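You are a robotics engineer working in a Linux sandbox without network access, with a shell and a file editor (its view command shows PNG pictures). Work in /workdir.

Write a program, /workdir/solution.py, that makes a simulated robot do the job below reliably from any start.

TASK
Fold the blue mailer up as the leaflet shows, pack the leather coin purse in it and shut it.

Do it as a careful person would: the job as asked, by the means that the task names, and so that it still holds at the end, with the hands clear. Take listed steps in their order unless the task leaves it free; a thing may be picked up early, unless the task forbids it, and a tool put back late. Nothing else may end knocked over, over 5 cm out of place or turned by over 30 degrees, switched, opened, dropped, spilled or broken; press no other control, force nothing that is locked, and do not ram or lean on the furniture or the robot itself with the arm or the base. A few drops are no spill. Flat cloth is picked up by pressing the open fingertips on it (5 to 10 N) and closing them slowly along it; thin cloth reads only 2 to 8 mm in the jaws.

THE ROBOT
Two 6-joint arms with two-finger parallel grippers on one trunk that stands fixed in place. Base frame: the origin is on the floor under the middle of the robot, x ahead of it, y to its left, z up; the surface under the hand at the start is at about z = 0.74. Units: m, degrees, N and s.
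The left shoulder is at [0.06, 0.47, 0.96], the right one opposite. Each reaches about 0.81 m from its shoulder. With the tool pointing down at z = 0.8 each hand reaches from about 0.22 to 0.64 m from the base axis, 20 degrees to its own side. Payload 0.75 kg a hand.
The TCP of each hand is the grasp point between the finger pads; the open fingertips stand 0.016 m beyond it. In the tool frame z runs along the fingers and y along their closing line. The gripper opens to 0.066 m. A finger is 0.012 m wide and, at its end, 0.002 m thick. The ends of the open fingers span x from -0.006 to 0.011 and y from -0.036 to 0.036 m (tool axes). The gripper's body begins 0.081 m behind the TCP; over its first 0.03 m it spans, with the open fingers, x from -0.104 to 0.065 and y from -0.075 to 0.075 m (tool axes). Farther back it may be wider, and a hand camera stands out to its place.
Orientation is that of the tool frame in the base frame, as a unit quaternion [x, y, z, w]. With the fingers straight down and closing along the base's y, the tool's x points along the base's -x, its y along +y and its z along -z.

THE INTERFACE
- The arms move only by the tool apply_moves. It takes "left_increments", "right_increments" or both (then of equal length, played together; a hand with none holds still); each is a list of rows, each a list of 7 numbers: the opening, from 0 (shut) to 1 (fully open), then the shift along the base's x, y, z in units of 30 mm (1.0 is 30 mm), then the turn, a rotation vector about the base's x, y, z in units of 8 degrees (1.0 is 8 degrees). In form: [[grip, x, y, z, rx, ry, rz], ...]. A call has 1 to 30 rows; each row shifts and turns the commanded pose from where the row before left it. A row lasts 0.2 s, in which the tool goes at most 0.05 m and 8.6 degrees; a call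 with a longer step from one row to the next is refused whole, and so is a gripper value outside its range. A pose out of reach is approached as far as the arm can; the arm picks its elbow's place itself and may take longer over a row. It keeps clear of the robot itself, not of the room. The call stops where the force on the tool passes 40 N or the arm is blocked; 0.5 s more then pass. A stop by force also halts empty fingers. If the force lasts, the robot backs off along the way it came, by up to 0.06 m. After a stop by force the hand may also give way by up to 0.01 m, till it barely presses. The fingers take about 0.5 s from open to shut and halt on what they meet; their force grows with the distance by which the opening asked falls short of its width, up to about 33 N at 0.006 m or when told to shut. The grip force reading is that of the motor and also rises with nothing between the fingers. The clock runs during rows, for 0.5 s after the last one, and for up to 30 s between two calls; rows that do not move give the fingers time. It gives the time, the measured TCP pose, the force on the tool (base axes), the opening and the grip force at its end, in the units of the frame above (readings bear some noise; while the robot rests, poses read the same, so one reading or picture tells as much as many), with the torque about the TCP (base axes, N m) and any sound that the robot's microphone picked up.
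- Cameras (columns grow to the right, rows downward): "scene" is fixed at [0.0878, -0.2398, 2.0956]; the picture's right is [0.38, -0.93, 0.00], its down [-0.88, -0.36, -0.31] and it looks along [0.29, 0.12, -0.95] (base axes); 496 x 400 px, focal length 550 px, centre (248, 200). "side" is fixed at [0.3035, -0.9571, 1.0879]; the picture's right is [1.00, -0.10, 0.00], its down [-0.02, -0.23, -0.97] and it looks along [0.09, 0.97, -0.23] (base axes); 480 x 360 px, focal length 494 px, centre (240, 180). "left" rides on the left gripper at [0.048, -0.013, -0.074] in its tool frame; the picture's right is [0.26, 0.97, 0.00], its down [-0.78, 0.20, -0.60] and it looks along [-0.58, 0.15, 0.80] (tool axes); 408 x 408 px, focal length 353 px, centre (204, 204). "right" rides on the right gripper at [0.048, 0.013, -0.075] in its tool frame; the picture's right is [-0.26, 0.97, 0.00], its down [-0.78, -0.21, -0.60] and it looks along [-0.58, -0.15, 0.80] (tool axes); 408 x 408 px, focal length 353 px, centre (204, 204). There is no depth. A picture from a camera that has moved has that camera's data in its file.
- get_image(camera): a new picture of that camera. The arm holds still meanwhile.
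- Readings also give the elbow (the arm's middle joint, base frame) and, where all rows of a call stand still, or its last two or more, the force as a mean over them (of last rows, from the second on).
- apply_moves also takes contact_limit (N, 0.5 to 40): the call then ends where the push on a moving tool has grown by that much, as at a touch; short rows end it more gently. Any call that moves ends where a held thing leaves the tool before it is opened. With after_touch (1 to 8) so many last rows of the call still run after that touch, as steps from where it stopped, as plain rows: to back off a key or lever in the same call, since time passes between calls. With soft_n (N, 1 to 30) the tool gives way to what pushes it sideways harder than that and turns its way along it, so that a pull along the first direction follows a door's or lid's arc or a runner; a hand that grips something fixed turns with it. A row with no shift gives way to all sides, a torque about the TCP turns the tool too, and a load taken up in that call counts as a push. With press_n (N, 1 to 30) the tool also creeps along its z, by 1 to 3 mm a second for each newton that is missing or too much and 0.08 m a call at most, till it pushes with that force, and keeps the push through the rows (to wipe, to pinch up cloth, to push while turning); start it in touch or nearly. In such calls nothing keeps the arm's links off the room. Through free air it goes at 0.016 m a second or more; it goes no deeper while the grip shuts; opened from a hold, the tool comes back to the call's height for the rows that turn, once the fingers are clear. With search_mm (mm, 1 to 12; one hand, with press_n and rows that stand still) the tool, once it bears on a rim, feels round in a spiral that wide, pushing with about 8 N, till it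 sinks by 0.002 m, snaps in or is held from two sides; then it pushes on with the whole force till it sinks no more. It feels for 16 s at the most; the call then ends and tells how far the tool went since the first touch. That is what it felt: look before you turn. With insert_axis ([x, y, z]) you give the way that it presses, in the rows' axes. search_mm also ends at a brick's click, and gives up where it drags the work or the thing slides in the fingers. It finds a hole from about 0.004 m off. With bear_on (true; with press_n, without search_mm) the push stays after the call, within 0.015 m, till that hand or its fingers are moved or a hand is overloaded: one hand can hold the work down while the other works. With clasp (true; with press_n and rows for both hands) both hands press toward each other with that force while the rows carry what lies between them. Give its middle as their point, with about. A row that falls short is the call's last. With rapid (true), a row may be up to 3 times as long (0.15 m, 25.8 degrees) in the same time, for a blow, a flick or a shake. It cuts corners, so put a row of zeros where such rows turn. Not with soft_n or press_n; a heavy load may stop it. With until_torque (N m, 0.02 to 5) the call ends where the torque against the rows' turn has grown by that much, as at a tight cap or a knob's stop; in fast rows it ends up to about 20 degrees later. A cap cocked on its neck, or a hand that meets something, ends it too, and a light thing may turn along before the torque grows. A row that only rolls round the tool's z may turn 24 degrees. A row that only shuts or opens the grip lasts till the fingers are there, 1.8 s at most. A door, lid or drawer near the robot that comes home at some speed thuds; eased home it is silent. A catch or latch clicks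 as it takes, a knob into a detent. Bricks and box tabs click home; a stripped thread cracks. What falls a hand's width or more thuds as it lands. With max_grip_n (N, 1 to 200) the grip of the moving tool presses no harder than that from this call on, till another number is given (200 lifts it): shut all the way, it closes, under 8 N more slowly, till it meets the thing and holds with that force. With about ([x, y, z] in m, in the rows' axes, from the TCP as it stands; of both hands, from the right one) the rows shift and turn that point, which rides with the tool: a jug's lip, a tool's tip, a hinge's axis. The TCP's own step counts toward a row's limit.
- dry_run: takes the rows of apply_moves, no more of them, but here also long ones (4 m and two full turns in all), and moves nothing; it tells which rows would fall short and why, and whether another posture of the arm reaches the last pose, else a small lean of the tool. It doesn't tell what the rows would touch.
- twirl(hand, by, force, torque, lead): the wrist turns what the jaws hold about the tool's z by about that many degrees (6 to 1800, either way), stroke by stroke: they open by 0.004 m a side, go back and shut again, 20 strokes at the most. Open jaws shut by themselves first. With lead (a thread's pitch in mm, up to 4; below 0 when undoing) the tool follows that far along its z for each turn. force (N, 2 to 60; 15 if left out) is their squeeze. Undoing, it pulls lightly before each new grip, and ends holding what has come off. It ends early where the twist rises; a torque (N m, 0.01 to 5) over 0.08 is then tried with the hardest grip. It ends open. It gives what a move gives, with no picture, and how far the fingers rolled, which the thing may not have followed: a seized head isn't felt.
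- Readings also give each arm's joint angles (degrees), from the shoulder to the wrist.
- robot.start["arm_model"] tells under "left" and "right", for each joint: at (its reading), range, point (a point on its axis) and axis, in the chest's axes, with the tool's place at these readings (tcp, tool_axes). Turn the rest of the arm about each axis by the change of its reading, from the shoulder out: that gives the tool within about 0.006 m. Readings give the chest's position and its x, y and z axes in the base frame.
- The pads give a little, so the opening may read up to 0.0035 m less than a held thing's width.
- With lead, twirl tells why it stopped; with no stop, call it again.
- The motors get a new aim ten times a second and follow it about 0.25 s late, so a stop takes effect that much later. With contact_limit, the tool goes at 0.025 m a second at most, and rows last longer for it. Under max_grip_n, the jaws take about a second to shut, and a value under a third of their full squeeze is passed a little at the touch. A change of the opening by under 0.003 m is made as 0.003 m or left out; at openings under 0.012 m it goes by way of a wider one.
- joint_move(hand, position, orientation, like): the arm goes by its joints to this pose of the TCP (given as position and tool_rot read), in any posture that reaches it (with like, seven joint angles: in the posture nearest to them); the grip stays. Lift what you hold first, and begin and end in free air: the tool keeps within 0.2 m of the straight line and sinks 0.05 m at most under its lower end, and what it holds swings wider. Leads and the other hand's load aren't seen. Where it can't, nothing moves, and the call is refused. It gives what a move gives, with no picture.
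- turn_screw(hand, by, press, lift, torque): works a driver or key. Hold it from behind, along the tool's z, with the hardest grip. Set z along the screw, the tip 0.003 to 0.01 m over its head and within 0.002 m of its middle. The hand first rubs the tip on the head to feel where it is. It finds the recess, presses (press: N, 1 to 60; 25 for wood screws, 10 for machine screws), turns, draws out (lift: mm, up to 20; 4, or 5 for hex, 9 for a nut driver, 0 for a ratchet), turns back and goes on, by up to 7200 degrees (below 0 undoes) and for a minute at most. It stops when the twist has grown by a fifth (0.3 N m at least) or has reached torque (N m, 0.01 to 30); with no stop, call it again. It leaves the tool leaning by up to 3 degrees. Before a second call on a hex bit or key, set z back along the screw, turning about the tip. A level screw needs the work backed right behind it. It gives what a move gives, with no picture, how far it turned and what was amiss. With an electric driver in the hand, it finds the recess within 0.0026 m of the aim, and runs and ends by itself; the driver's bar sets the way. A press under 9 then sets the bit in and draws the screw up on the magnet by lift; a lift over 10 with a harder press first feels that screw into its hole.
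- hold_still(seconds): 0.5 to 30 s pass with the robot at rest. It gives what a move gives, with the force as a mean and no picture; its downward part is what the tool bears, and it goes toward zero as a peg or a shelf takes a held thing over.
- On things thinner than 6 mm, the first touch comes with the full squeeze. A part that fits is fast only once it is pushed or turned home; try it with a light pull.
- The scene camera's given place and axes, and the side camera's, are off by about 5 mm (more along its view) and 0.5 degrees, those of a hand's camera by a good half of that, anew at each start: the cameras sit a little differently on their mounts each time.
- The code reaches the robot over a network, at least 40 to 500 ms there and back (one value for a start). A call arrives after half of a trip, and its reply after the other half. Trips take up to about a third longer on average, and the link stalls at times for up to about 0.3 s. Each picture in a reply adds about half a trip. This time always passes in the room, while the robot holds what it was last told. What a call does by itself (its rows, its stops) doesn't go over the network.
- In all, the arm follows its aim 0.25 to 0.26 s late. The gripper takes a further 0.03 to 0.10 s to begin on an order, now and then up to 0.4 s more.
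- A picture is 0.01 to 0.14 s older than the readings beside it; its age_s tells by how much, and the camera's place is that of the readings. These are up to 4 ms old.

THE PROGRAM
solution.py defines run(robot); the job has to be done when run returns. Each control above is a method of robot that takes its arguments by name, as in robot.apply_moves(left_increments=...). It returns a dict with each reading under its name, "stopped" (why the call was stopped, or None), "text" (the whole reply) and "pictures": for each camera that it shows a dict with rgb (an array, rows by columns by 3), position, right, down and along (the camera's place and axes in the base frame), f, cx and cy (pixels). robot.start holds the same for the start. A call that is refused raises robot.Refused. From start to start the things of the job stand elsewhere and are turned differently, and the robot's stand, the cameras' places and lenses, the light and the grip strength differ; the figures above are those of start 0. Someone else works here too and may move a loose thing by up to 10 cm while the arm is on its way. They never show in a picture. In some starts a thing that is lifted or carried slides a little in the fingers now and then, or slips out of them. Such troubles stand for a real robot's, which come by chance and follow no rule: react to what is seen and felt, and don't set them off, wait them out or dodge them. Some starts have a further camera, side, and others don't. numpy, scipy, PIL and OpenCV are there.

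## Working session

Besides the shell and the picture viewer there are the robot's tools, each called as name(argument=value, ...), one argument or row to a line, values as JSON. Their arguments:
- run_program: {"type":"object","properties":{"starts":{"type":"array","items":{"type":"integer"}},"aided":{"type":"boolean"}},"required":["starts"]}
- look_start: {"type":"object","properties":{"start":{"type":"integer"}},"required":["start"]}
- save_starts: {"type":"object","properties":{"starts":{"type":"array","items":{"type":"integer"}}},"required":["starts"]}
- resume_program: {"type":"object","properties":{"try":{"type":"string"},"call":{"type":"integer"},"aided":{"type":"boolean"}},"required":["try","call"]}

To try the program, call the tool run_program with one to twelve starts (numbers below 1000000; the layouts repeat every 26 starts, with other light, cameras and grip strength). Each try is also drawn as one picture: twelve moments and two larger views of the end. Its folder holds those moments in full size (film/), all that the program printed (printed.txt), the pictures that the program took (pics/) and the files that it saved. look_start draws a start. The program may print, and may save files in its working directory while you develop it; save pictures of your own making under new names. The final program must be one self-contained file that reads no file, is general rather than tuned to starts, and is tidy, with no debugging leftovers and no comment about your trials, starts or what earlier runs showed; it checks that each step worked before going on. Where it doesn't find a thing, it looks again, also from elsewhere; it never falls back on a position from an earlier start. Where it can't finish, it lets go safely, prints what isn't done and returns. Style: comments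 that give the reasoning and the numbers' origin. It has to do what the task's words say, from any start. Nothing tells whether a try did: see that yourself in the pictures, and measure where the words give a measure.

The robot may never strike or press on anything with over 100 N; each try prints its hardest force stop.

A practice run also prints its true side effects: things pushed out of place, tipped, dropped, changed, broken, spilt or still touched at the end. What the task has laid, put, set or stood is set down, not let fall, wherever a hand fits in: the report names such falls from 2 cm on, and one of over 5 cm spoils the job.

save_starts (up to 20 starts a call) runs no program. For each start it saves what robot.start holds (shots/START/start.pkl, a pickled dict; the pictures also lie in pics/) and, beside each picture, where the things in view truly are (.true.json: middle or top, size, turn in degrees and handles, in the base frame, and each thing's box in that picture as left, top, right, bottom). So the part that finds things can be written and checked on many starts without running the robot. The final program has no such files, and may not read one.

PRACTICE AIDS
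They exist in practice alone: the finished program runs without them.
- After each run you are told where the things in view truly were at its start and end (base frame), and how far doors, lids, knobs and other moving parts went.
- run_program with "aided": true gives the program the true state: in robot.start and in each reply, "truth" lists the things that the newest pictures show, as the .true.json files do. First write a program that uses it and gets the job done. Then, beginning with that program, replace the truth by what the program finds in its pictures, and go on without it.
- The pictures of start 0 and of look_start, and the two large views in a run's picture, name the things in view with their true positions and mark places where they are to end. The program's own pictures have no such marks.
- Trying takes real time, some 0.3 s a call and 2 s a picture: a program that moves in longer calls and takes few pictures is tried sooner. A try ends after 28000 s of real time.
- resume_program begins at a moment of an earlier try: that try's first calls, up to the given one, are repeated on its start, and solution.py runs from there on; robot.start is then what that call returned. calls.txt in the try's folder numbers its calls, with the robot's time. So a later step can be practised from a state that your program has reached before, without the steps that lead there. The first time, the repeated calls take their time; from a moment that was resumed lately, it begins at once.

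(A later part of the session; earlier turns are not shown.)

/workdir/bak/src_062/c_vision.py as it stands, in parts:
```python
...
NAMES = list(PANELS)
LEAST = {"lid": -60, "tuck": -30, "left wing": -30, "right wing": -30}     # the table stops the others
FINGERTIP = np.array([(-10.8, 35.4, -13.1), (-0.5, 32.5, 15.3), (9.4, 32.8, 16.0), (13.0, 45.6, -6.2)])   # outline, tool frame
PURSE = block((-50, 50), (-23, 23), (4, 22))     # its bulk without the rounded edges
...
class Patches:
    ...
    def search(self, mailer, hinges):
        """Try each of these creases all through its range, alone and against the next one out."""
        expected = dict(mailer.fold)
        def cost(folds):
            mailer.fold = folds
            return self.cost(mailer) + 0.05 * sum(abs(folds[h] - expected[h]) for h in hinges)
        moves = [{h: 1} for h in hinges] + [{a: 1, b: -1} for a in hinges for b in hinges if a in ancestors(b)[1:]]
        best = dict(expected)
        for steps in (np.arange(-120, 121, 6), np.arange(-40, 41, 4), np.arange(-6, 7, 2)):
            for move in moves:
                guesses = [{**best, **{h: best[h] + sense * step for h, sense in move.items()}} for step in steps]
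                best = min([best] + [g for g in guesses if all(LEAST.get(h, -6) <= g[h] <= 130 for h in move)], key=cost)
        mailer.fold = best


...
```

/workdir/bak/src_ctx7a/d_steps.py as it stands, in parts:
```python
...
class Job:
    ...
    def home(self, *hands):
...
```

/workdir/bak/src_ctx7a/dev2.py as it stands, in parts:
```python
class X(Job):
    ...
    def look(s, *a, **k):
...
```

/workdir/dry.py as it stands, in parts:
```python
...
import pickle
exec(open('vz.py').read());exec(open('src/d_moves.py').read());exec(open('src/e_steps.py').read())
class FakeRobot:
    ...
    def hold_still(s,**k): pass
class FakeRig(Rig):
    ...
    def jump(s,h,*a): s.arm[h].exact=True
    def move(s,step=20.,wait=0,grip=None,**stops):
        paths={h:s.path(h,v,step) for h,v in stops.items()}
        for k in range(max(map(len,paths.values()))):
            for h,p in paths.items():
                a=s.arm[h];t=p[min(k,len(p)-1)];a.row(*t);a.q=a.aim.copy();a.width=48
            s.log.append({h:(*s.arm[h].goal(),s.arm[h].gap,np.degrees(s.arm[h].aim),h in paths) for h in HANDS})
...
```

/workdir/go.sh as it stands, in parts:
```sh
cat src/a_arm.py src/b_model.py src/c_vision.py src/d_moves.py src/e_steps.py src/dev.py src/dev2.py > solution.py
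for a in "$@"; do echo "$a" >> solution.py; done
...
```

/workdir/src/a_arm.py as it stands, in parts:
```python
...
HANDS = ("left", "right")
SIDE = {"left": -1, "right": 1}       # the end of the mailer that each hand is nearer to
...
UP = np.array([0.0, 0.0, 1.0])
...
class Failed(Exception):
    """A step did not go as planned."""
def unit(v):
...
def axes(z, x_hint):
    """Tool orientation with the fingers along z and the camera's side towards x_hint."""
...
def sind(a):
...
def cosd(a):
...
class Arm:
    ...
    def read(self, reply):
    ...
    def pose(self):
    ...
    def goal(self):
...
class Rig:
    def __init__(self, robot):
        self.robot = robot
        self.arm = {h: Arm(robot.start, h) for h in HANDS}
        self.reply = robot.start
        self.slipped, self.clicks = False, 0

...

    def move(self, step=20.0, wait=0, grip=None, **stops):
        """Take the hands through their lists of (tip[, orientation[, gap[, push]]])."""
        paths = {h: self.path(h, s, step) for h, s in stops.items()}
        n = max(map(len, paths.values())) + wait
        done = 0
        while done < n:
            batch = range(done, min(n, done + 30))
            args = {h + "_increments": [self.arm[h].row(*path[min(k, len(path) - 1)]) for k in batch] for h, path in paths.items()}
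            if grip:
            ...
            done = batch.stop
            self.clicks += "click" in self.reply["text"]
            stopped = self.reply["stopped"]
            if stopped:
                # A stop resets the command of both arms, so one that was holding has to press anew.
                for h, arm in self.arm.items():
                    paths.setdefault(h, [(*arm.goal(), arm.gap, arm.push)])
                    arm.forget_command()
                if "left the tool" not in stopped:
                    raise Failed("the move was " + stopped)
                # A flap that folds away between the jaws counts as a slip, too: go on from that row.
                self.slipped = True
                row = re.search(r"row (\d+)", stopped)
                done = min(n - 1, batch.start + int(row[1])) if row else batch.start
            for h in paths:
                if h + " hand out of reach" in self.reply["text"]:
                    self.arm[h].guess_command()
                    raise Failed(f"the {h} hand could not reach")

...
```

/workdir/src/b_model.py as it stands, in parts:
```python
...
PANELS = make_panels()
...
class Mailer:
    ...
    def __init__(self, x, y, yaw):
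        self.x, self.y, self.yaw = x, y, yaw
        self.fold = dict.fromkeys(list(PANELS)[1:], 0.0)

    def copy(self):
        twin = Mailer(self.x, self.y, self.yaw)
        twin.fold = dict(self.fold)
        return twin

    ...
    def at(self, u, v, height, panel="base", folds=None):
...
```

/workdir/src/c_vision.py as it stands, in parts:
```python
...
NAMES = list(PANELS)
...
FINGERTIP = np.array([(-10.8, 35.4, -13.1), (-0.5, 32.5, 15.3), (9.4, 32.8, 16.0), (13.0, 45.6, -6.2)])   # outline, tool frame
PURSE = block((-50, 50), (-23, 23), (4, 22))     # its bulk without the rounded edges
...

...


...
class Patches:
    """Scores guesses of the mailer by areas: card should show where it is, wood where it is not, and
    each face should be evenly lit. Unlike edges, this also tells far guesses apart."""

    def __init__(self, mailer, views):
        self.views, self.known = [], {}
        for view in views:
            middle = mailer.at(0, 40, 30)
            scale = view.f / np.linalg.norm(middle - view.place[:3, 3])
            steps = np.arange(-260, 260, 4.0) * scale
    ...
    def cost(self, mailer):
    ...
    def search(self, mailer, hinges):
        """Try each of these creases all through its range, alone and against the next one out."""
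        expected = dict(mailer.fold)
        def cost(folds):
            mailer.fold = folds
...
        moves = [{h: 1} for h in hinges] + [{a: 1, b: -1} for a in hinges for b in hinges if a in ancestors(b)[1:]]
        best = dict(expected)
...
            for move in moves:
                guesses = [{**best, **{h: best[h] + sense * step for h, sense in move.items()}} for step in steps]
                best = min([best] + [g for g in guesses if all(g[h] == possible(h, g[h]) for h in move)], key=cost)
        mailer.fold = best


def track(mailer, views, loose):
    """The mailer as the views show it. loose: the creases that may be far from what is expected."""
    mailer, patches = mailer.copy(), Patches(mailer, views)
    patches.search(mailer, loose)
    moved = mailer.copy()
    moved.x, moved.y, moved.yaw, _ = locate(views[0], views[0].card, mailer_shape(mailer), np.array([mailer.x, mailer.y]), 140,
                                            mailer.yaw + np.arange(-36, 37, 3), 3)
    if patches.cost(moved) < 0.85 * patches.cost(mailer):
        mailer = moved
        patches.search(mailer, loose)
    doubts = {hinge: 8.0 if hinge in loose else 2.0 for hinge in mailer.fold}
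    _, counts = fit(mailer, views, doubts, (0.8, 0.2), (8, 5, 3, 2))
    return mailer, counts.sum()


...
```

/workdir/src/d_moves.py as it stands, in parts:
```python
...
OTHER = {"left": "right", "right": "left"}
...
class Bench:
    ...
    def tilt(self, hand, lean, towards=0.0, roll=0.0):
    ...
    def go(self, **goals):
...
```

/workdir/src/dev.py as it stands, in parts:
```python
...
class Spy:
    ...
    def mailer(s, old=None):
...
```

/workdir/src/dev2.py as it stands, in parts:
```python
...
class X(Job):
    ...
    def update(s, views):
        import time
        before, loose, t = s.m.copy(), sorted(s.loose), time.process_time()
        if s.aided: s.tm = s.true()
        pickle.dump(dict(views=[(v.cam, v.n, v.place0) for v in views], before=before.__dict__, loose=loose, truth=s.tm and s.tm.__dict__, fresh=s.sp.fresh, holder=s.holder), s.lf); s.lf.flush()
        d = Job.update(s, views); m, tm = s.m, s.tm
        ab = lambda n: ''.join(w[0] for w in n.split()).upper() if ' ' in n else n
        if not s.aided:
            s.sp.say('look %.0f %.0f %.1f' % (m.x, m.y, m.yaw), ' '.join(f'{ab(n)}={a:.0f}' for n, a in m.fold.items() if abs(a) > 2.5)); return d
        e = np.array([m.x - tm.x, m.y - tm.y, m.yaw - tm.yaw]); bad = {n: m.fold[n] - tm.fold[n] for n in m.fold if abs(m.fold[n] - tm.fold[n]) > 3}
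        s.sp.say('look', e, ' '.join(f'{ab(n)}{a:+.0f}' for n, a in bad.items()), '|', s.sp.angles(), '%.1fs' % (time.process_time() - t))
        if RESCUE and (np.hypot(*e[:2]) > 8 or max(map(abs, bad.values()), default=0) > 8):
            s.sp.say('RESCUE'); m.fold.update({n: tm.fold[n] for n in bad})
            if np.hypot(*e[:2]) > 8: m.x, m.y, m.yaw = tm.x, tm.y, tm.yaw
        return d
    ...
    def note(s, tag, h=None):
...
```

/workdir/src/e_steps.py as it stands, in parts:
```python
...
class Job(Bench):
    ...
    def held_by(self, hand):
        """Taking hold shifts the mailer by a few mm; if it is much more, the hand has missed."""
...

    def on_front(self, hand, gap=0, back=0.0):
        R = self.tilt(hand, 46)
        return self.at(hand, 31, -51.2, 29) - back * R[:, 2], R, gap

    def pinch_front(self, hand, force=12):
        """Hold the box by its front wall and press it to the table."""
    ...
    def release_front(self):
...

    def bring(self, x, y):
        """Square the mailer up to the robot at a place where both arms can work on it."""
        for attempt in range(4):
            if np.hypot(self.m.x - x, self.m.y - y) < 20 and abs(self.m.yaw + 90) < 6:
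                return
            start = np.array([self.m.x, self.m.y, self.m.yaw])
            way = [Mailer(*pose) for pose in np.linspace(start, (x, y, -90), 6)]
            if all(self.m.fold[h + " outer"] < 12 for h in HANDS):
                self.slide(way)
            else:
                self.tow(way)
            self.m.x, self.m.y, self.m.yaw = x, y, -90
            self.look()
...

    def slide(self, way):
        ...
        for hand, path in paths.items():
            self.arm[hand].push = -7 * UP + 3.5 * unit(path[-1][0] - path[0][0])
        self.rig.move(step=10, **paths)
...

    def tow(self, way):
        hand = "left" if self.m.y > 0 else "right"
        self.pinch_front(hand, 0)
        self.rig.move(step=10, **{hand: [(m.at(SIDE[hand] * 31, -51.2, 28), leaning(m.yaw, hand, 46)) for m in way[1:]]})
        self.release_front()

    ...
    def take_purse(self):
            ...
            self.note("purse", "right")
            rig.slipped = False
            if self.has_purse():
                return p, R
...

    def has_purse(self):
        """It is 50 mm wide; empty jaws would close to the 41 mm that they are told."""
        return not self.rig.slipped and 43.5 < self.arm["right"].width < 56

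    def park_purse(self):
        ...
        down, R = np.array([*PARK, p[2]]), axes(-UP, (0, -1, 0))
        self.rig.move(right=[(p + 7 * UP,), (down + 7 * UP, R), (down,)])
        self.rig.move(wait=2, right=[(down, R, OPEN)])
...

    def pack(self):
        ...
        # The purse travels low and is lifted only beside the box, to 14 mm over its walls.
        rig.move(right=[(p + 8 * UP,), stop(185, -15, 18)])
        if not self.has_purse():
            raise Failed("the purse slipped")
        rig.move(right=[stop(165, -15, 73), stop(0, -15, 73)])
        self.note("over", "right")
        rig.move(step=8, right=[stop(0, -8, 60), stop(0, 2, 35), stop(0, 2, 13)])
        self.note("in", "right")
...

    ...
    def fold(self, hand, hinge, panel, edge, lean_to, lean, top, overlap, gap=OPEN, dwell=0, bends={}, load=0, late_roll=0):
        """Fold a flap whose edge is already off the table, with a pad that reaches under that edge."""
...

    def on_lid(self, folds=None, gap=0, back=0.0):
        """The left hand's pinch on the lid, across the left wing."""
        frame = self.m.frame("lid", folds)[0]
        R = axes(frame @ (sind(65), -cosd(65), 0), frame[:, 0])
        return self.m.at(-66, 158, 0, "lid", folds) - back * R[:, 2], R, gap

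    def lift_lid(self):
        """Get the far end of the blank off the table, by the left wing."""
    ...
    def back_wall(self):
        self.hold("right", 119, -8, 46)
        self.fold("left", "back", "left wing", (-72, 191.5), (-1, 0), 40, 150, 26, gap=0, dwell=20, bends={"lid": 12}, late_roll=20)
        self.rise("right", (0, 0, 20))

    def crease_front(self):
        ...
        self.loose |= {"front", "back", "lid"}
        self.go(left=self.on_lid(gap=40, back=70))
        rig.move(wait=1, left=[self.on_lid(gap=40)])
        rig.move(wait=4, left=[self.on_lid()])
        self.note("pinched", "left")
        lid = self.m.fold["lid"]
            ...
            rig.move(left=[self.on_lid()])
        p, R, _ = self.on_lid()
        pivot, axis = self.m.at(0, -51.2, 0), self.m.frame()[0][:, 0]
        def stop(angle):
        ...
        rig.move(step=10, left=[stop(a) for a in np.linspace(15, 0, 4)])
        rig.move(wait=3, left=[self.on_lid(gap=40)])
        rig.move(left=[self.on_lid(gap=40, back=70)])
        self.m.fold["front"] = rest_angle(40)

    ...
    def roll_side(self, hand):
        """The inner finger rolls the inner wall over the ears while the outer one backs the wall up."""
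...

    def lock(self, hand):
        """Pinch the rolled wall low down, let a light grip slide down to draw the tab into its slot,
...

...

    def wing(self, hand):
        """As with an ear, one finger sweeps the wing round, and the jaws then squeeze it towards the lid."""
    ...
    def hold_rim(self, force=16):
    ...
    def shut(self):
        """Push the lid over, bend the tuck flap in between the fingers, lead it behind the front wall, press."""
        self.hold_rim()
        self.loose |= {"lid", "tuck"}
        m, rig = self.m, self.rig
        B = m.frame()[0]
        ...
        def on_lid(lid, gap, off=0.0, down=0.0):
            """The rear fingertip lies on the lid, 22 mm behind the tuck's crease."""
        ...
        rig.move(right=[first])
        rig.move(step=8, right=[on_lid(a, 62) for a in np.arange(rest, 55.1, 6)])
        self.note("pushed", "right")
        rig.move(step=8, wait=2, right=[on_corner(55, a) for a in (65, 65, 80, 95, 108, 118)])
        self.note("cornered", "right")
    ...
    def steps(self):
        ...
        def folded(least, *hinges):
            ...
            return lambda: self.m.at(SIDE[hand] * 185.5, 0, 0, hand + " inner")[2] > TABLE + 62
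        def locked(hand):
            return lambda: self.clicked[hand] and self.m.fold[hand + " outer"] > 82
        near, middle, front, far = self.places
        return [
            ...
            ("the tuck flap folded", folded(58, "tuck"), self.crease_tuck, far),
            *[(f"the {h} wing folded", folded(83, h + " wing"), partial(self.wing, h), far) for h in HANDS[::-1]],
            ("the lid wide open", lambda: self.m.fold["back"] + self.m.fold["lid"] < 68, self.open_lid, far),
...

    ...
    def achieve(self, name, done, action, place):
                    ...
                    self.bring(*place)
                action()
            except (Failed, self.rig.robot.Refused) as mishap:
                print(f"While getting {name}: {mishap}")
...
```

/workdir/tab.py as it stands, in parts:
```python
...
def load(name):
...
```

View /workdir/v/ov.png

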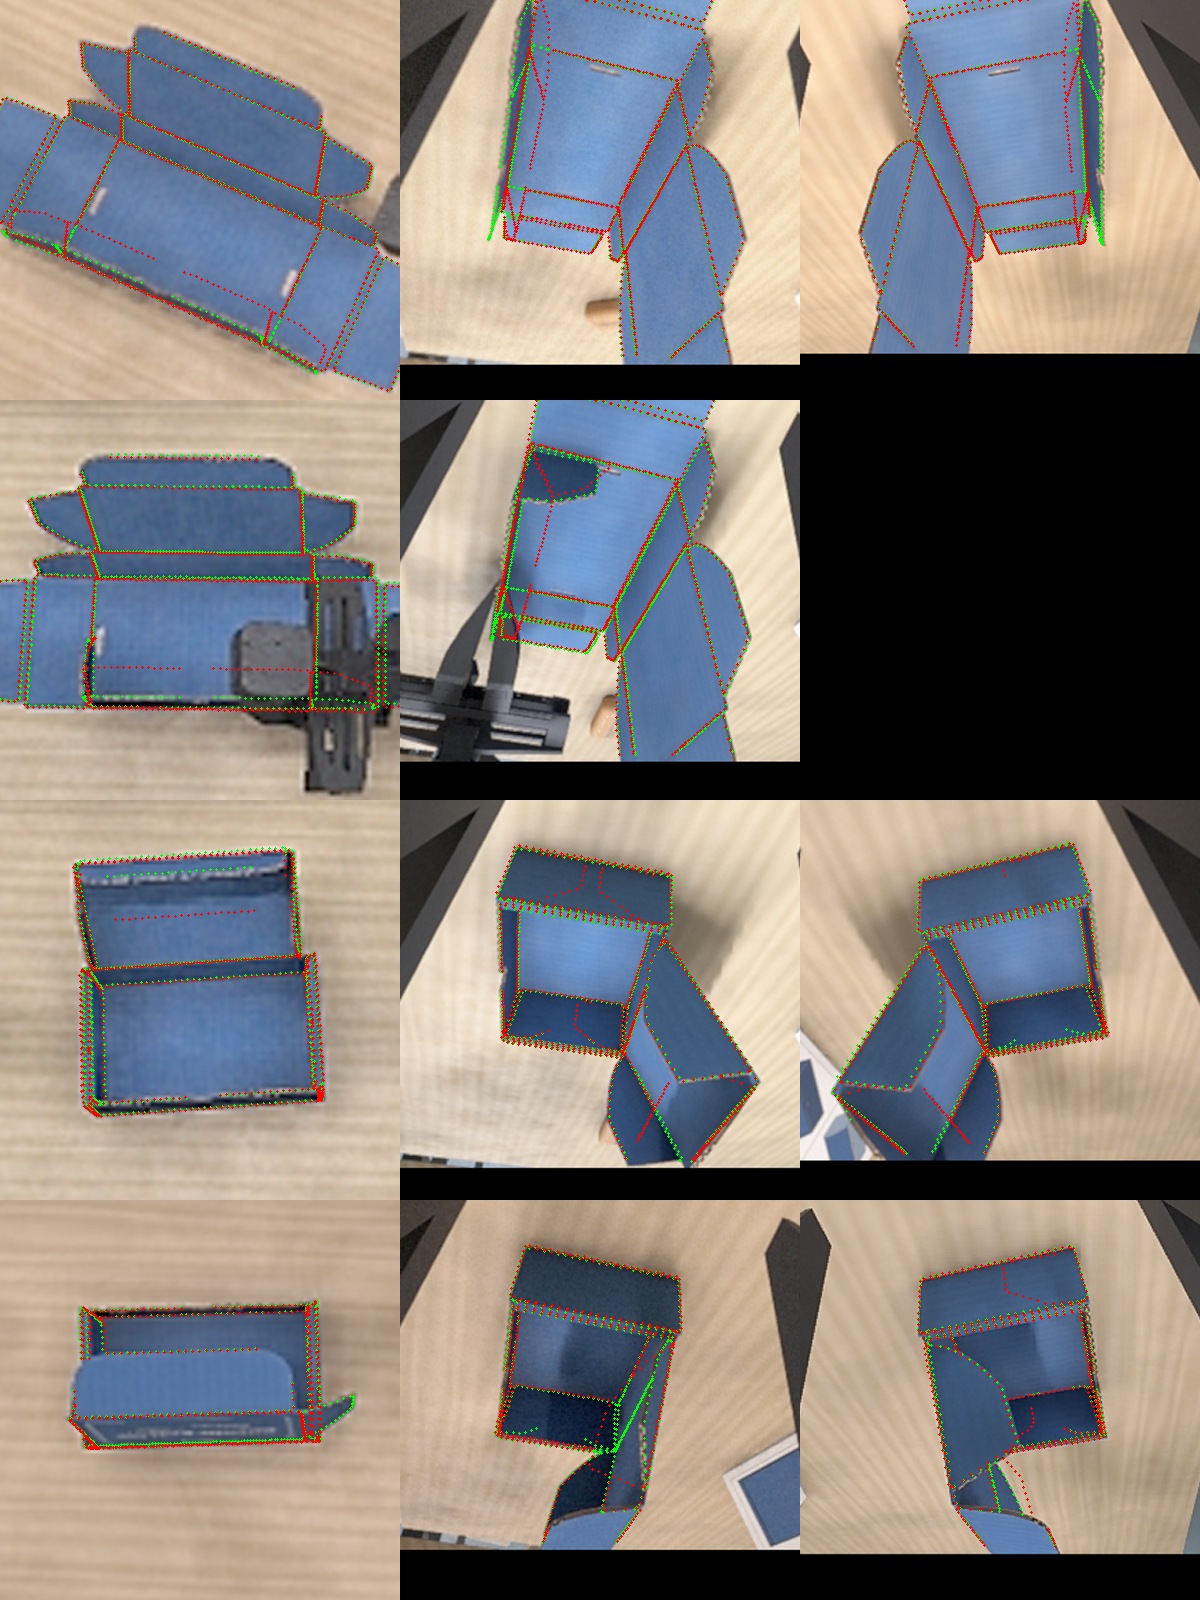

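```bash
cd /workdir && python3 - <<'E'
s=open('src/c_vision.py').read()
s=s.replace('''LEAST = {"lid": -60, "tuck": -30, "left wing": -30, "right wing": -30}     # the table stops the others
''','''# Where a crease can come to rest, by the last word of its name. The table stops most of them at 0, and
# none keeps much over a right angle.
RANGE = {"front": (-3, 92), "back": (-3, 92), "lid": (-60, 93), "tuck": (-30, 92), "wing": (-30, 102), "ear": (-6, 98),
         "outer": (-3, 91), "top": (-6, 96), "inner": (-6, 98)}
''')
s=s.replace('''            return self.cost(mailer) + 0.05 * sum(abs(folds[h] - expected[h]) for h in hinges)
''','''            return self.cost(mailer) + PRIOR * sum(abs(folds[h] - expected[h]) for h in hinges)
''')
s=s.replace('''        for steps in (np.arange(-120, 121, 6), np.arange(-40, 41, 4), np.arange(-6, 7, 2)):
''','''        for steps in (np.arange(-120, 121, 6), np.arange(-100, 101, 4), np.arange(-6, 7, 2)):
''')
s=s.replace('''all(LEAST.get(h, -6) <= g[h] <= 130 for h in move)], key=cost)''','''all(g[h] == possible(h, g[h]) for h in move)], key=cost)''')
s=s.replace('''class Patches:
''','''def possible(hinge, angle):
    return np.clip(angle, *RANGE[hinge.split()[-1]])


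import os;PRIOR=float(os.environ.get("PRIOR",0.6))
class Patches:
''')
open('src/c_vision.py','w').write(s)
E
export OMP_NUM_THREADS=1 OPENBLAS_NUM_THREADS=1; R="062_start0 062_start5 062_start18 060_start8:0-264 060_start21:0-252 060_start12:0-283 060_start3:0-265 061_start3"; for p in 0.3 1; do echo PRIOR $p; PRIOR=$p LIM=5 python3 ev.py $R | sed 's/xy,yaw.*max//'; done
```

```text
PRIOR 0.3
062_start0 n=56  [2.3 0.5] | 346:RE+38 | 386:RW+5(77) | 418:RW+5(77) | 475:RFE-5(89) | 481:LBE-5(89) RFE-5(89) | 494:LBE-6(89) RFE-6(89) | 500:LBE-6(89) RFE-6(89) | 514:tuck+27(70) LBE-6(89) RFE-5(89) | 601:RE+6 | 617:RE+6
062_start5 n=43  [3.2 0.4] | 359:RE+15 | 418:LBE-5(89) | 424: xy3 | 437:LBE-5(89) | 443:LBE-5(89) | 457:tuck+28(70) LBE-6(89) | 497:front+5(89)
062_start18 n=47  [1.9 0.4] | 252:RFE+6(87) | 472:LW+6(70) | 478:LW+6(70) | 535:LE+6 | 551:LE+8
060_start8 n=23  [1.2 0.2] | 
060_start21 n=22  [1.  0.1] | 
060_start12 n=26  [1.4 0.2] | 
060_start3 n=22  [1.3 0.2] | 
061_start3 n=14  [1.9 0.2] | 355:LO+9(52) LE+8 | 383:LBE+6(82) LO+7(45) | 408:LO+8(46)
PRIOR 1
062_start0 n=56  [2.3 0.5] | 386:RW+5(77) | 418:RW+7(77) | 475:LW+5(77) RFE-5(89) | 481:LBE-5(89) RFE-5(89) | 494:LBE-6(89) RFE-6(89) | 500:LBE-6(89) RFE-6(89) | 514:tuck+27(70) LBE-6(89) RFE-5(89) | 601:RE+6 | 617:RE+6
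062_start5 n=43  [3.2 0.4] | 359:RE+9 | 418:LBE-5(89) | 424: xy3 | 437:LBE-5(89) | 443:LBE-5(89) | 457:tuck+28(70) LBE-6(89) | 497:front+5(89)
062_start18 n=47  [1.9 0.4] | 252:RFE+5(87) | 261:RBE+5(85) | 347:LE+9 | 415:RW+5(77) | 472:LW+14(70) | 478:LW+6(70) | 535:LE+6 | 551:lid-6(91) LE+7
060_start8 n=23  [1.2 0.2] | 
060_start21 n=22  [1.  0.1] | 
060_start12 n=26  [1.4 0.2] | 
060_start3 n=22  [1.3 0.2] | 
061_start3 n=14  [1.9 0.2] | 355:LO+8(52) LE+7 | 383:LBE+6(82) LO+7(45) | 408:LO+8(46) | 436:LE+64
```

```bash
cd /workdir && python3 - <<'E'
s=open('src/c_vision.py').read()
s=s.replace('import os;PRIOR=float(os.environ.get("PRIOR",0.6))\n','').replace("PRIOR * sum(","0.5 * sum(")
open('src/c_vision.py','w').write(s)
E
sed -n '/===== 1 /,/===== 2 /p' runs/060_start12/out.txt | sed -E 's/ [0-9.]+s$//' | cut -c1-140 | head -16; grep places runs/060_start12/out.txt | cut -c1-60; for r in 0 5 18; do sed -n '/===== 10 /,/===== 12 /p' runs/062_start$r/out.txt | grep -E " (down|low|pinched|slid|pressed) |click" | sed -E 's/at \[[^]]*\] //; s/F \[[^]]*\] //; s/\|.*//; s/err //' | cut -c1-80 | tr '\n' ';' ; echo; done
```

```text
72 ===== 1 the lid off the table t=124
76 slid l at [-133.   -58.2    1.5] err [ 1.3 -2.7  0.5] F [-9.  1. 10.] w0.0  | 377 62 -69.9 
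76 slid r at [ 141.7 -203.4   -1.2] err [ 1.7 -3.3 -2.2] F [-0. 13. -3.] w0.0  | 377 62 -69.9 
81 look [ 1.2 -0.2 -0. ]  | 
85 slid l at [-148.1  -25.9    1.6] err [ 1.4 -2.4  0.6] F [-8.  0. 12.] w0.0  | 351 46 -78.3 
85 slid r at [ 144.2 -134.5   -1.7] err [ 2.3 -5.2 -2.7] F [-5. 13. -4.] w0.0  | 351 46 -78.3 
90 look [ 1.2 -0.  -0. ]  | 
94 slid l at [-155.9  -18.2    1.5] err [-0.2 -2.   0.5] F [-5. -3. 14.] w0.0  | 339 42 -82.5 
94 slid r at [147.  -84.4  -0.4] err [-1.  -5.6 -1.4] F [-4.  6. -3.] w0.0  | 339 42 -82.5 
99 look [ 1.2 -0.  -0. ]  | 
103 slid l at [-156.4  -17.9    1.6] err [-0.7 -2.6  0.6] F [-5. -8. 18.] w0.0  | 330 41 -85.9 
103 slid r at [153.3 -56.9   0.7] err [ 1.5 -1.8 -0.3] F [-5. 12.  1.] w0.0  | 330 41 -85.9 
108 look [ 1.2  0.  -0. ]  | 
108 MISHAP the mailer would not be moved 
113 look [ 1.2  0.1 -0. ]  | 
116 hold r at [-43.   -5.9   3.2] err [-3.   0.1  2.2] F [-14.   8.  18.] w0.0  | 331 43 -86.0 
49 places [320  40 320  40 410   0 400   0] [ 1.2  0.4  0.  
302 down l [-2.2  1.8  0.4] w41.8 LFE=92 LI=17 LT=75 ;303 down l [-1.3  3.   2.1] w33.8 LBE=94 LFE=94 LI=45 LT=84 ;304 down l [-1.2  2.9  1.8] w24.7 back=83 LFE=91 LI=63 LT=87 ;305 low l [ 0.7 -0.5 -0.4] w22.1 LBE=89 LFE=89 LI=69 LO=89 LT=91 ;306 pinched l [ 2.4  1.3 -0.2] w6.7 LI=110 LT=70 ;308 TEXT ['heard: click'];308 slid l [ 1.2 -2.7 -3.6] w7.7 back=88 LI=95 LT=86 ;311 pressed l [-0.9  2.   0.7] w3.1 LI=85 LO=90 LT=94 ;327 down r [ 2.3  3.  -0.4] w42.1 RI=8 RT=82 ;328 down r [2.3 4.1 2.8] w31.7 RI=23 RT=101 ;330 down r [0.3 2.2 1.4] w25.0 RI=46 ;331 low r [-3.1 -1.   3. ] w20.0 RI=57 ;332 pinched r [-2.7 -1.6  3.1] w7.0 RI=108 RT=72 ;334 TEXT ['heard: click'];334 slid r [-2.9 -1.5  9.8] w7.2 RI=93 RT=88 ;337 pressed r [ 1.8  2.3 -1. ] w2.3  ;
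315 down l [-1.4  3.1  0.5] w42.4 LFE=93 LI=18 LT=72 ;316 down l [-0.7  3.9  5. ] w33.6 LBE=96 LFE=96 LI=45 LT=79 ;317 down l [-1.   3.6  4.2] w24.4 LBE=94 LI=69 ;318 low l [1.2 1.  0.6] w19.6 LBE=93 LFE=90 LI=82 ;319 pinched l [1.3 2.  0.5] w6.8 back=82 LBE=90 LI=110 LT=70 ;321 slid l [1.7 2.2 8. ] w7.0 LI=105 LT=75 ;324 TEXT ['heard: click'];324 pressed l [-0.4  1.1  0.9] w2.0 LI=92 LT=87 ;340 down r [ 2.9  1.4 -0.2] w42.4 RT=79 ;341 down r [1.7 3.3 3.1] w33.6 RI=21 RT=101 ;342 down r [2.  3.6 2.7] w24.8 RI=44 ;344 low r [-1.5  0.3  0.2] w20.4 RI=57 ;345 pinched r [-1.2 -1.4  1. ] w7.0 RBE=90 RFE=90 RI=108 RT=72 ;347 TEXT ['heard: click'];347 slid r [-1.3 -1.4  8.5] w7.0 RI=95 RT=86 ;350 pressed r [ 0.3  0.1 -0.7] w2.2 RI=85 RT=95 ;
328 down l [-1.6  2.8  1.1] w42.2 LFE=92 LI=17 LT=74 ;329 down l [-1.7  4.   2.9] w32.3 LBE=95 LFE=97 LI=48 LT=82 ;330 down l [-1.8  3.1  1.3] w23.8 LFE=91 LI=68 LT=84 ;332 low l [ 0.8 -1.4 -1.7] w21.5 back=84 LBE=89 LI=72 LO=89 LT=91 ;333 pinched l [ 3.5 -3.7 -2.2] w6.6 LI=110 LT=70 ;335 slid l [ 2.9 -5.8 -3.3] w7.9 LI=101 LT=79 ;338 TEXT ['heard: click'];338 pressed l [-0.6  0.   1.4] w2.0 back=87 LBE=91 LI=96 LO=91 LT=83 ;356 down r [2.9 3.5 0.6] w42.6 RT=78 ;357 down r [3.4 5.2 2.6] w31.0 RI=26 RT=101 ;359 down r [ 0.6  1.1 -0.5] w24.8 RI=50 ;360 low r [-2.8 -2.1  1.8] w20.1 RI=59 ;361 pinched r [-2.9 -1.9  2.4] w6.9 RI=108 RT=72 ;363 TEXT ['heard: click'];363 slid r [-3.3 -1.2  8.8] w7.3 RI=95 RT=86 ;366 pressed r [1.3 1.2 0.2] w2.0  ;
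```

```bash
cd /workdir && for r in 0 5 18; do sed -n '/===== 2 /,/===== 3 /p' runs/062_start$r/out.txt | grep -E "folded|look" | tail -3 | sed -E 's/ [0-9.]+s$//' | cut -c1-150; sed -n '/===== 5 /,/===== 6 /p' runs/062_start$r/out.txt | grep -E "folded" | tail -1 | cut -c1-150;  done; python3 - <<'E'
from tab import load
for run in ('062_start5','062_start18'):
  out=[];last=None
  for n,nm,kw,r in load(run)[1:]:
    T={t['name']:t for t in r.get('truth',[])}
    if 'time_s' in r: t=r['time_s']
    if 113<n<200 and 'blue mailer lid' in T:
        import numpy as np
        p=T['blue mailer lid']['pivot'];b=T.get('blue mailer')
        if b is None: continue
        y=np.radians(b['yaw']);v=(np.array(p[:2])-b['centre'][:2])@(-np.sin(y),np.cos(y))*1000
        a=np.degrees(np.arctan2((p[2]-.741)*1000,v-51.2))
        if last is None or abs(a-last)>1.2: out.append(f'{n}({t:.0f}s):{a:.0f}');last=a
  print(run,' '.join(out))
E
```

```text
103 folded l at [-68.  -48.3  49.5] err [0.2 2.8 1.4] F [3. 6. 6.] w0.0 back=142? LBE=-6 lid=25 RBE=-6 | 324 32 -92.7 
104 folded l at [-68.  -48.3  49.5] err [0.2 2.8 1.4] F [3. 6. 6.] w0.0 back=144? LBE=-13 RBE=-13 | 323 32 -92.6 
111 look [ 0.5 -0.1  0.2]  | back=86? LBE=-1 lid=13? RBE=-1
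174 folded l at [-26.4 -25.1  25.5] err [-1.2 -1.1 -1.7] F [-13. -13.  10.] w0.0 front=146 LFE=-18 RFE=-18 | 410 1 -90.8 
116 folded l at [-68.1 -47.7  49.3] err [0.1 4.1 3.3] F [3. 4. 5.] w0.0 back=141? LBE=-5 lid=26 RBE=-6 | 318 32 -90.8 
117 folded l at [-68.1 -47.7  49.3] err [0.1 4.1 3.3] F [3. 4. 5.] w0.0 back=144? LBE=-13 RBE=-13 | 318 32 -90.7 
124 look [-0.4 -0.1 -0. ]  | back=86? LBE=-1 lid=13? RBE=-1
187 folded l at [-25.2 -21.7  27. ] err [ 0.   2.3 -0.2] F [-11. -11.   6.] w0.0 front=142 LFE=-7 RFE=-7 | 399 5 -91.2 
129 folded l at [-68.7 -49.   49.5] err [-0.5  2.1  1.3] F [-1.  5.  6.] w0.0 back=141? LBE=-6 lid=26 RBE=-6 | 322 56 -92.9 
130 folded l at [-68.7 -49.   49.5] err [-0.5  2.1  1.3] F [-1.  5.  6.] w0.0 back=143? LBE=-12 RBE=-12 | 322 56 -92.9 
137 look [ 0.8  0.2 -0. ]  | back=85? LBE=-1 lid=14? RBE=-1
200 folded l at [-25.8 -22.8  27.4] err [-0.6  1.1  0.2] F [ -9. -11.   9.] w0.0 front=144 LFE=-12 RFE=-12 | 396 12 -91.0 
062_start5 114(225s):29 115(232s):137 116(234s):141 117(255s):144 118(258s):88 129(282s):82 145(324s):79 146(326s):83 147(333s):110 148(335s):99 150(340s):82
062_start18 114(230s):29 128(257s):136 129(258s):141 130(279s):144 131(282s):87 142(302s):82 158(338s):76 159(339s):81 160(346s):110 161(348s):97 163(352s):82 164(353s):81
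```

```bash
cd /workdir
python3 - <<'E'
s=open('src/e_steps.py').read()
# holding
a=s.index("    def on_front(self, hand");b=s.index("    def bring(self")
s=s[:a]+'''    def pinch(self, hand, p, R, gap, depth):
        """Slide the open fingers over a flap, along their own length, and shut them."""
        self.go(**{hand: (p - depth * R[:, 2], R, gap)})
        self.rig.move(wait=1, **{hand: [(p, R, gap)]})
        self.rig.move(wait=4, **{hand: [(p, R, 0)]})
        if not 0.6 < self.arm[hand].width < 4:
            raise Failed(f"the {hand} fingers did not shut on the card")

    def unpinch(self, hand, gap=36, depth=55):
        p, R = self.arm[hand].goal()
        self.rig.move(wait=3, **{hand: [(p, R, 0, np.zeros(3)), (p, R, gap)]})
        self.rig.move(**{hand: [(p - depth * R[:, 2],)]})
        if hand == self.holder:
            self.holder = None

    def hold_front(self, hand, force=12):
        """Hold the box by its front wall and press it to the table."""
        p, R = self.at(hand, 31, -51.2, 29), self.tilt(hand, 46)
        self.pinch(hand, p, R, 36, 55)
        self.rig.move(**{hand: [(p, R, 0, -force * UP)]})
        self.held_by(hand)

    def hold_back(self, hand):
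        """Hold the box by the foot of its lid, and draw the back wall upright, which takes 3 N."""
        s, slope = SIDE[hand], self.m.fold["back"] + self.m.fold["lid"]
        def foot(back):
            folds = {"back": back, "lid": slope - back}
            frame = self.m.frame("lid", folds)[0]
            return self.m.at(s * 56, 113, 0, "lid", folds), axes(frame @ (-s * sind(42), -cosd(42), 0), s * frame[:, 0])
        self.pinch(hand, *foot(self.m.fold["back"]), 36, 85)
        forward = -self.m.frame()[0][:, 1]
        self.rig.move(step=2, **{hand: [(*foot(self.m.fold["back"] + 2), 0, forward - 12 * UP), (*foot(89), 0, 2.5 * forward - 12 * UP)]})
        self.m.fold.update(back=89, lid=slope - 89)
        self.loose |= {"back", "lid"}
        self.held_by(hand)

'''+s[b:]
s=s.replace("self.pinch_front(","self.hold_front(")
s=s.replace('''for m in way[1:]]})
        self.release_front()''','''for m in way[1:]]})
        self.unpinch(hand)''')
s=s.replace("self.release_front()","self.unpinch(OTHER[hand])")
s=s.replace("-7 * UP + 3.5 * unit(","-11 * UP + 4.5 * unit(")
s=s.replace('(-1, 0), 40, 150, 26, gap=0','(-1, 0), 40, 146, 26, gap=0')
# crease_front
s=s.replace('''    def on_lid(self, folds=None, gap=0, back=0.0):
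        """The left hand's pinch on the lid, across the left wing."""
        frame = self.m.frame("lid", folds)[0]
        R = axes(frame @ (sind(65), -cosd(65), 0), frame[:, 0])
        return self.m.at(-66, 158, 0, "lid", folds) - back * R[:, 2], R, gap

''','')
s=s.replace('''        self.go(left=self.on_lid(gap=40, back=70))
        rig.move(wait=1, left=[self.on_lid(gap=40)])
        rig.move(wait=4, left=[self.on_lid()])
''','''        frame = self.m.frame("lid")[0]
        p, R = self.m.at(-66, 158, 0, "lid"), axes(frame @ (sind(65), -cosd(65), 0), frame[:, 0])
        self.pinch("left", p, R, 40, 70)
''')
s=s.replace('''        p, R, _ = self.on_lid()
''','')
s=s.replace('''        rig.move(wait=3, left=[self.on_lid(gap=40)])
        rig.move(left=[self.on_lid(gap=40, back=70)])
''','''        self.unpinch("left", 40, 70)
''')
# lock
a=s.index("    def lock(self, hand):");b=s.index("    def wing(self, hand):")
s=s[:a]+'''    def on_side(self, hand, u, z, gap, down=0):
        return self.at(hand, u, -14, z), self.tilt(hand, 0, 0, -90), gap, -down * UP

    def draw_tab(self, hand):
        """Pinch the rolled wall low down, which brings the tab over its slot, then let a light grip
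        slide down the wall to draw the tab in."""
        rig, stop = self.rig, partial(self.on_side, hand)
        rig.move(step=5, **{hand: [stop(77, 15, 21)]})
        self.note("low", hand)
        rig.move(wait=3, **{hand: [stop(83, 15, 0)]})
        rig.move(wait=2, grip=7, **{hand: [stop(83, 15, 0)]})
        rig.move(step=3, wait=2, **{hand: [stop(83, 6, 0, 14)]})
        self.note("slid", hand)
        rig.move(wait=2, grip=200, **{hand: [stop(83, 8, 0), stop(83, 8, 22)]})
        rig.move(**{hand: [stop(83, 70, 22)]})
        self.m.fold.update({f"{hand} {name}": 90 for name in ("outer", "top", "inner")})

    def press_side(self, hand, force):
        stop = partial(self.on_side, hand)
        self.go(**{hand: stop(83, 66, 3)})
        self.rig.move(step=3, wait=3, **{hand: [stop(83, 50, 3), stop(83, 49, 3, force)]})
        self.note("pressed", hand)
        self.rig.move(**{hand: [stop(83, 75, 3)]})

    def side_wall(self, hand):
        """Roll a side wall and press its top till the tab has clicked home. Till one side is locked the back
        wall leans outward and lifts its ears into the way, so the other hand holds it upright."""
        other, outer, clicks = OTHER[hand], hand + " outer", self.rig.clicks
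        (self.hold_front if self.m.firm else self.hold_back)(other)
        try:
            if self.m.fold[outer] < 82:
                self.roll_side(hand)
                self.draw_tab(hand)
                if self.rig.clicks == clicks:
                    self.look()
            for force in (18, 26):
                if self.m.fold[outer] >= 82:
                    self.press_side(hand, force)
                if self.rig.clicks > clicks:
                    break
        finally:
            self.clicked[hand] |= self.rig.clicks > clicks
        self.unpinch(other, depth=55 if self.m.firm else 85)
        self.loose |= {outer} if self.m.firm else {outer, "back", "lid"}
        self.look()
        if self.clicked[hand] and self.m.fold[outer] >= 82:
            self.m.firm = self.m.firm | {hinge for hinge in self.m.fold if hinge.startswith(hand) and "wing" not in hinge}
            if other + " outer" in self.m.firm:
                self.m.firm |= {"front", "back"}
            self.m.fold.update(dict.fromkeys(self.m.firm, 90.0))

    # -------- the lid
    def bend_by_tuck(self, gap, bent, rest):
        """Take the tuck flap by its end, hold the lid and the flap at the angles bent, and let go at rest."""
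        self.hold_front("left")
        def stop(lid, tuck):
            folds = {"lid": lid, "tuck": tuck}
            frame = self.m.frame("tuck", folds)[0]
            return self.m.at(54, 222, 0, "tuck", folds), axes(frame @ (-cosd(15), -sind(15), 0), frame[:, 1])
        start = self.m.fold["lid"], self.m.fold["tuck"]
        self.pinch("right", *stop(*start), gap, 50)
        self.rig.move(step=10, right=[stop(*angles) for angles in np.linspace(start, bent, 19)[1:]])
        self.rig.robot.hold_still(seconds=15)
        self.note("bent", "right")
        self.rig.move(step=10, right=[stop(*angles) for angles in np.linspace(bent, rest, 9)])
        self.unpinch("right", 20)
        self.m.fold["lid"], self.m.fold["tuck"] = rest
        self.unpinch("left")

    def crease_tuck(self):
        try:
            self.bend_by_tuck(36, (0, 130), (0, 70))
        finally:
            self.loose |= {"lid", "tuck"}

    def open_lid(self):
        tuck = self.m.fold["tuck"]
        try:
            self.bend_by_tuck(22, (-62, tuck), (-30, tuck))
        finally:
            self.loose |= {"lid"}

'''+s[b:]
s=s.replace('''        def locked(hand):
            return lambda: self.clicked[hand] and self.m.fold[hand + " outer"] > 82
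''','''        def locked(hand):
            return lambda: hand + " outer" in self.m.firm
''')
s=s.replace('folded(83, h + " wing")','folded(85, h + " wing")')
s=s.replace('''        self.hold_rim()
        self.loose |= {"lid", "tuck"}
''','''        for hand in HANDS:
            if self.m.fold["lid"] < 25 and self.m.fold[hand + " wing"] < 82:
                self.wing(hand)
                self.look()
        self.hold_rim()
        self.loose |= {"lid", "tuck"}
''')
s=s.replace('''        rig.move(step=8, right=[on_lid(a, 62) for a in np.arange(rest, 55.1, 6)])
        self.note("pushed", "right")
''','''        rig.move(step=8, right=[on_lid(a, 62) for a in np.arange(rest, max(rest + 1, 52), 4)])
        self.note("pushed", "right")
        # A wing that stands out comes down on the side wall with the lid at 31 degrees, 25 mm short of here.
        if np.linalg.norm(self.arm["right"].pose()[0] - self.arm["right"].goal()[0]) > 12:
            self.loose |= {"left wing", "right wing"}
            raise Failed("a wing catches on the side wall")
''')
# purse slips
s=s.replace("self.rig.move(right=[(p + 7 * UP,), (down + 7 * UP, R), (down,)])","self.carry([(p + 7 * UP,), (down + 7 * UP, R), (down,)])")
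s=s.replace('''        rig.move(right=[(p + 8 * UP,), stop(185, -15, 18)])
        if not self.has_purse():
            raise Failed("the purse slipped")
        rig.move(right=[stop(165, -15, 73), stop(0, -15, 73)])
''','''        self.carry([(p + 8 * UP,), stop(185, -15, 18)])
        self.carry([stop(165, -15, 73), stop(0, -15, 73)])
''')
s=s.replace("rig.move(step=8, right=[stop(0, -8, 60), stop(0, 2, 35), stop(0, 2, 13)])","self.carry([stop(0, -8, 60), stop(0, 2, 35), stop(0, 2, 13)], 8)")
s=s.replace('''            rig.slipped = False
''','')
s=s.replace('''        return not self.rig.slipped and 43.5 < self.arm["right"].width < 56
''','''        return 43 < self.arm["right"].width < 56

    def carry(self, stops, step=20):
        self.rig.move(step=step, carrying=True, right=stops)
        if not self.has_purse():
            raise Failed("the purse slipped")
''')
s=s.replace('''                action()
            except (Failed, self.rig.robot.Refused) as mishap:''','''                action()
            except (Failed, self.rig.robot.Refused) as mishap:''')
open('src/e_steps.py','w').write(s)

s=open('src/a_arm.py').read()
s=s.replace("self.slipped, self.clicks = False, 0","self.clicks = 0")
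s=s.replace("def move(self, step=20.0, wait=0, grip=None, **stops):","def move(self, step=20.0, wait=0, grip=None, carrying=False, **stops):")
s=s.replace('''                if "left the tool" not in stopped:''','''                if carrying or "left the tool" not in stopped:''')
s=s.replace('''                self.slipped = True
''','')
open('src/a_arm.py','w').write(s)

s=open('src/b_model.py').read()
s=s.replace('''        self.fold = dict.fromkeys(list(PANELS)[1:], 0.0)
''','''        self.fold = dict.fromkeys(list(PANELS)[1:], 0.0)
        self.firm = frozenset()     # creases that a locked side wall holds square
''')
s=s.replace("twin.fold = dict(self.fold)","twin.fold, twin.firm = dict(self.fold), self.firm")
open('src/b_model.py','w').write(s)
s=open('src/c_vision.py').read()
s=s.replace("for hinge in mailer.fold}\n    _, counts","for hinge in mailer.fold if hinge not in mailer.firm}\n    _, counts")
open('src/c_vision.py','w').write(s)
s=open('dry.py').read()
s=s.replace("def move(s,step=20.,wait=0,grip=None,**stops):","def move(s,step=20.,wait=0,grip=None,carrying=0,**stops):\n        s.clicks+=grip==7").replace("a.width=48","a.width=48 if t[2] else 2")
open('dry.py','w').write(s)
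s=open('src/dev2.py').read()
s=s.replace("for n in m.fold if abs(m.fold[n] - tm.fold[n]) > 3}","for n in m.fold if abs(m.fold[n] - tm.fold[n]) > 3 and n not in m.firm and n.split()[-1] not in ('top', 'inner')}")
open('src/dev2.py','w').write(s)
E
grep -n "self.note(\"gripped\|on_lid()\|release_front\|slipped" src/e_steps.py; sed -n '/def crease_front/,/def lift_front/p' src/e_steps.py; python3 t5.py 3 8 0
```

```text
165:            raise Failed("the purse slipped")
301:            rig.move(left=[self.on_lid()])
    def crease_front(self):
        """Pin the front wall and tip the rest of the box up by the lid: the wall's edge then stays off the table."""
        rig = self.rig
        self.hold("right", 18, -76, 42, -90)
        self.loose |= {"front", "back", "lid"}
        frame = self.m.frame("lid")[0]
        p, R = self.m.at(-66, 158, 0, "lid"), axes(frame @ (sind(65), -cosd(65), 0), frame[:, 0])
        self.pinch("left", p, R, 40, 70)
        self.note("pinched", "left")
        lid = self.m.fold["lid"]
        if lid > 4:
            rig.move(wait=8, left=[self.on_lid({"lid": -0.7 * lid - 14})])
            self.note("straight", "left")
            self.m.fold["lid"] = 0
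            rig.move(left=[self.on_lid()])
        pivot, axis = self.m.at(0, -51.2, 0), self.m.frame()[0][:, 0]
        def stop(angle):
            tip = turn(np.radians(angle) * axis)
            return pivot + tip @ (p - pivot), tip @ R
        rig.move(step=10, wait=10, left=[stop(a) for a in np.linspace(4, 40, 10)])
        self.note("tipped", "left")
        rig.move(step=10, left=[stop(a) for a in np.linspace(35, 18, 4)])
        self.rise("right", (0, 0, 25), (60, 0, 20))
        rig.move(step=10, left=[stop(a) for a in np.linspace(15, 0, 4)])
        self.unpinch("left", 40, 70)
        self.m.fold["front"] = rest_angle(40)

    def lift_front(self):
(drawn)(drawn)3 [367.  77. 367.  77. 417.   0. 417.   0.] [lift: hh12] [back: lw589] [pack: rw589]
8 [257.  40. 285.  40. 410.   0. 355.   0.] [lift: hh14 rplate3] [back: lleaf-9 lplate-3] [crease: lleaf15] [fw: lplate2] [earsl: lleaf11 lplate-2] [earsr: rplate-2] [shut: rq46 172]
0 [320  40 320  40 410   0 400   0] [lift: hh12] [fw: lplate2] [pack: rw585]
```

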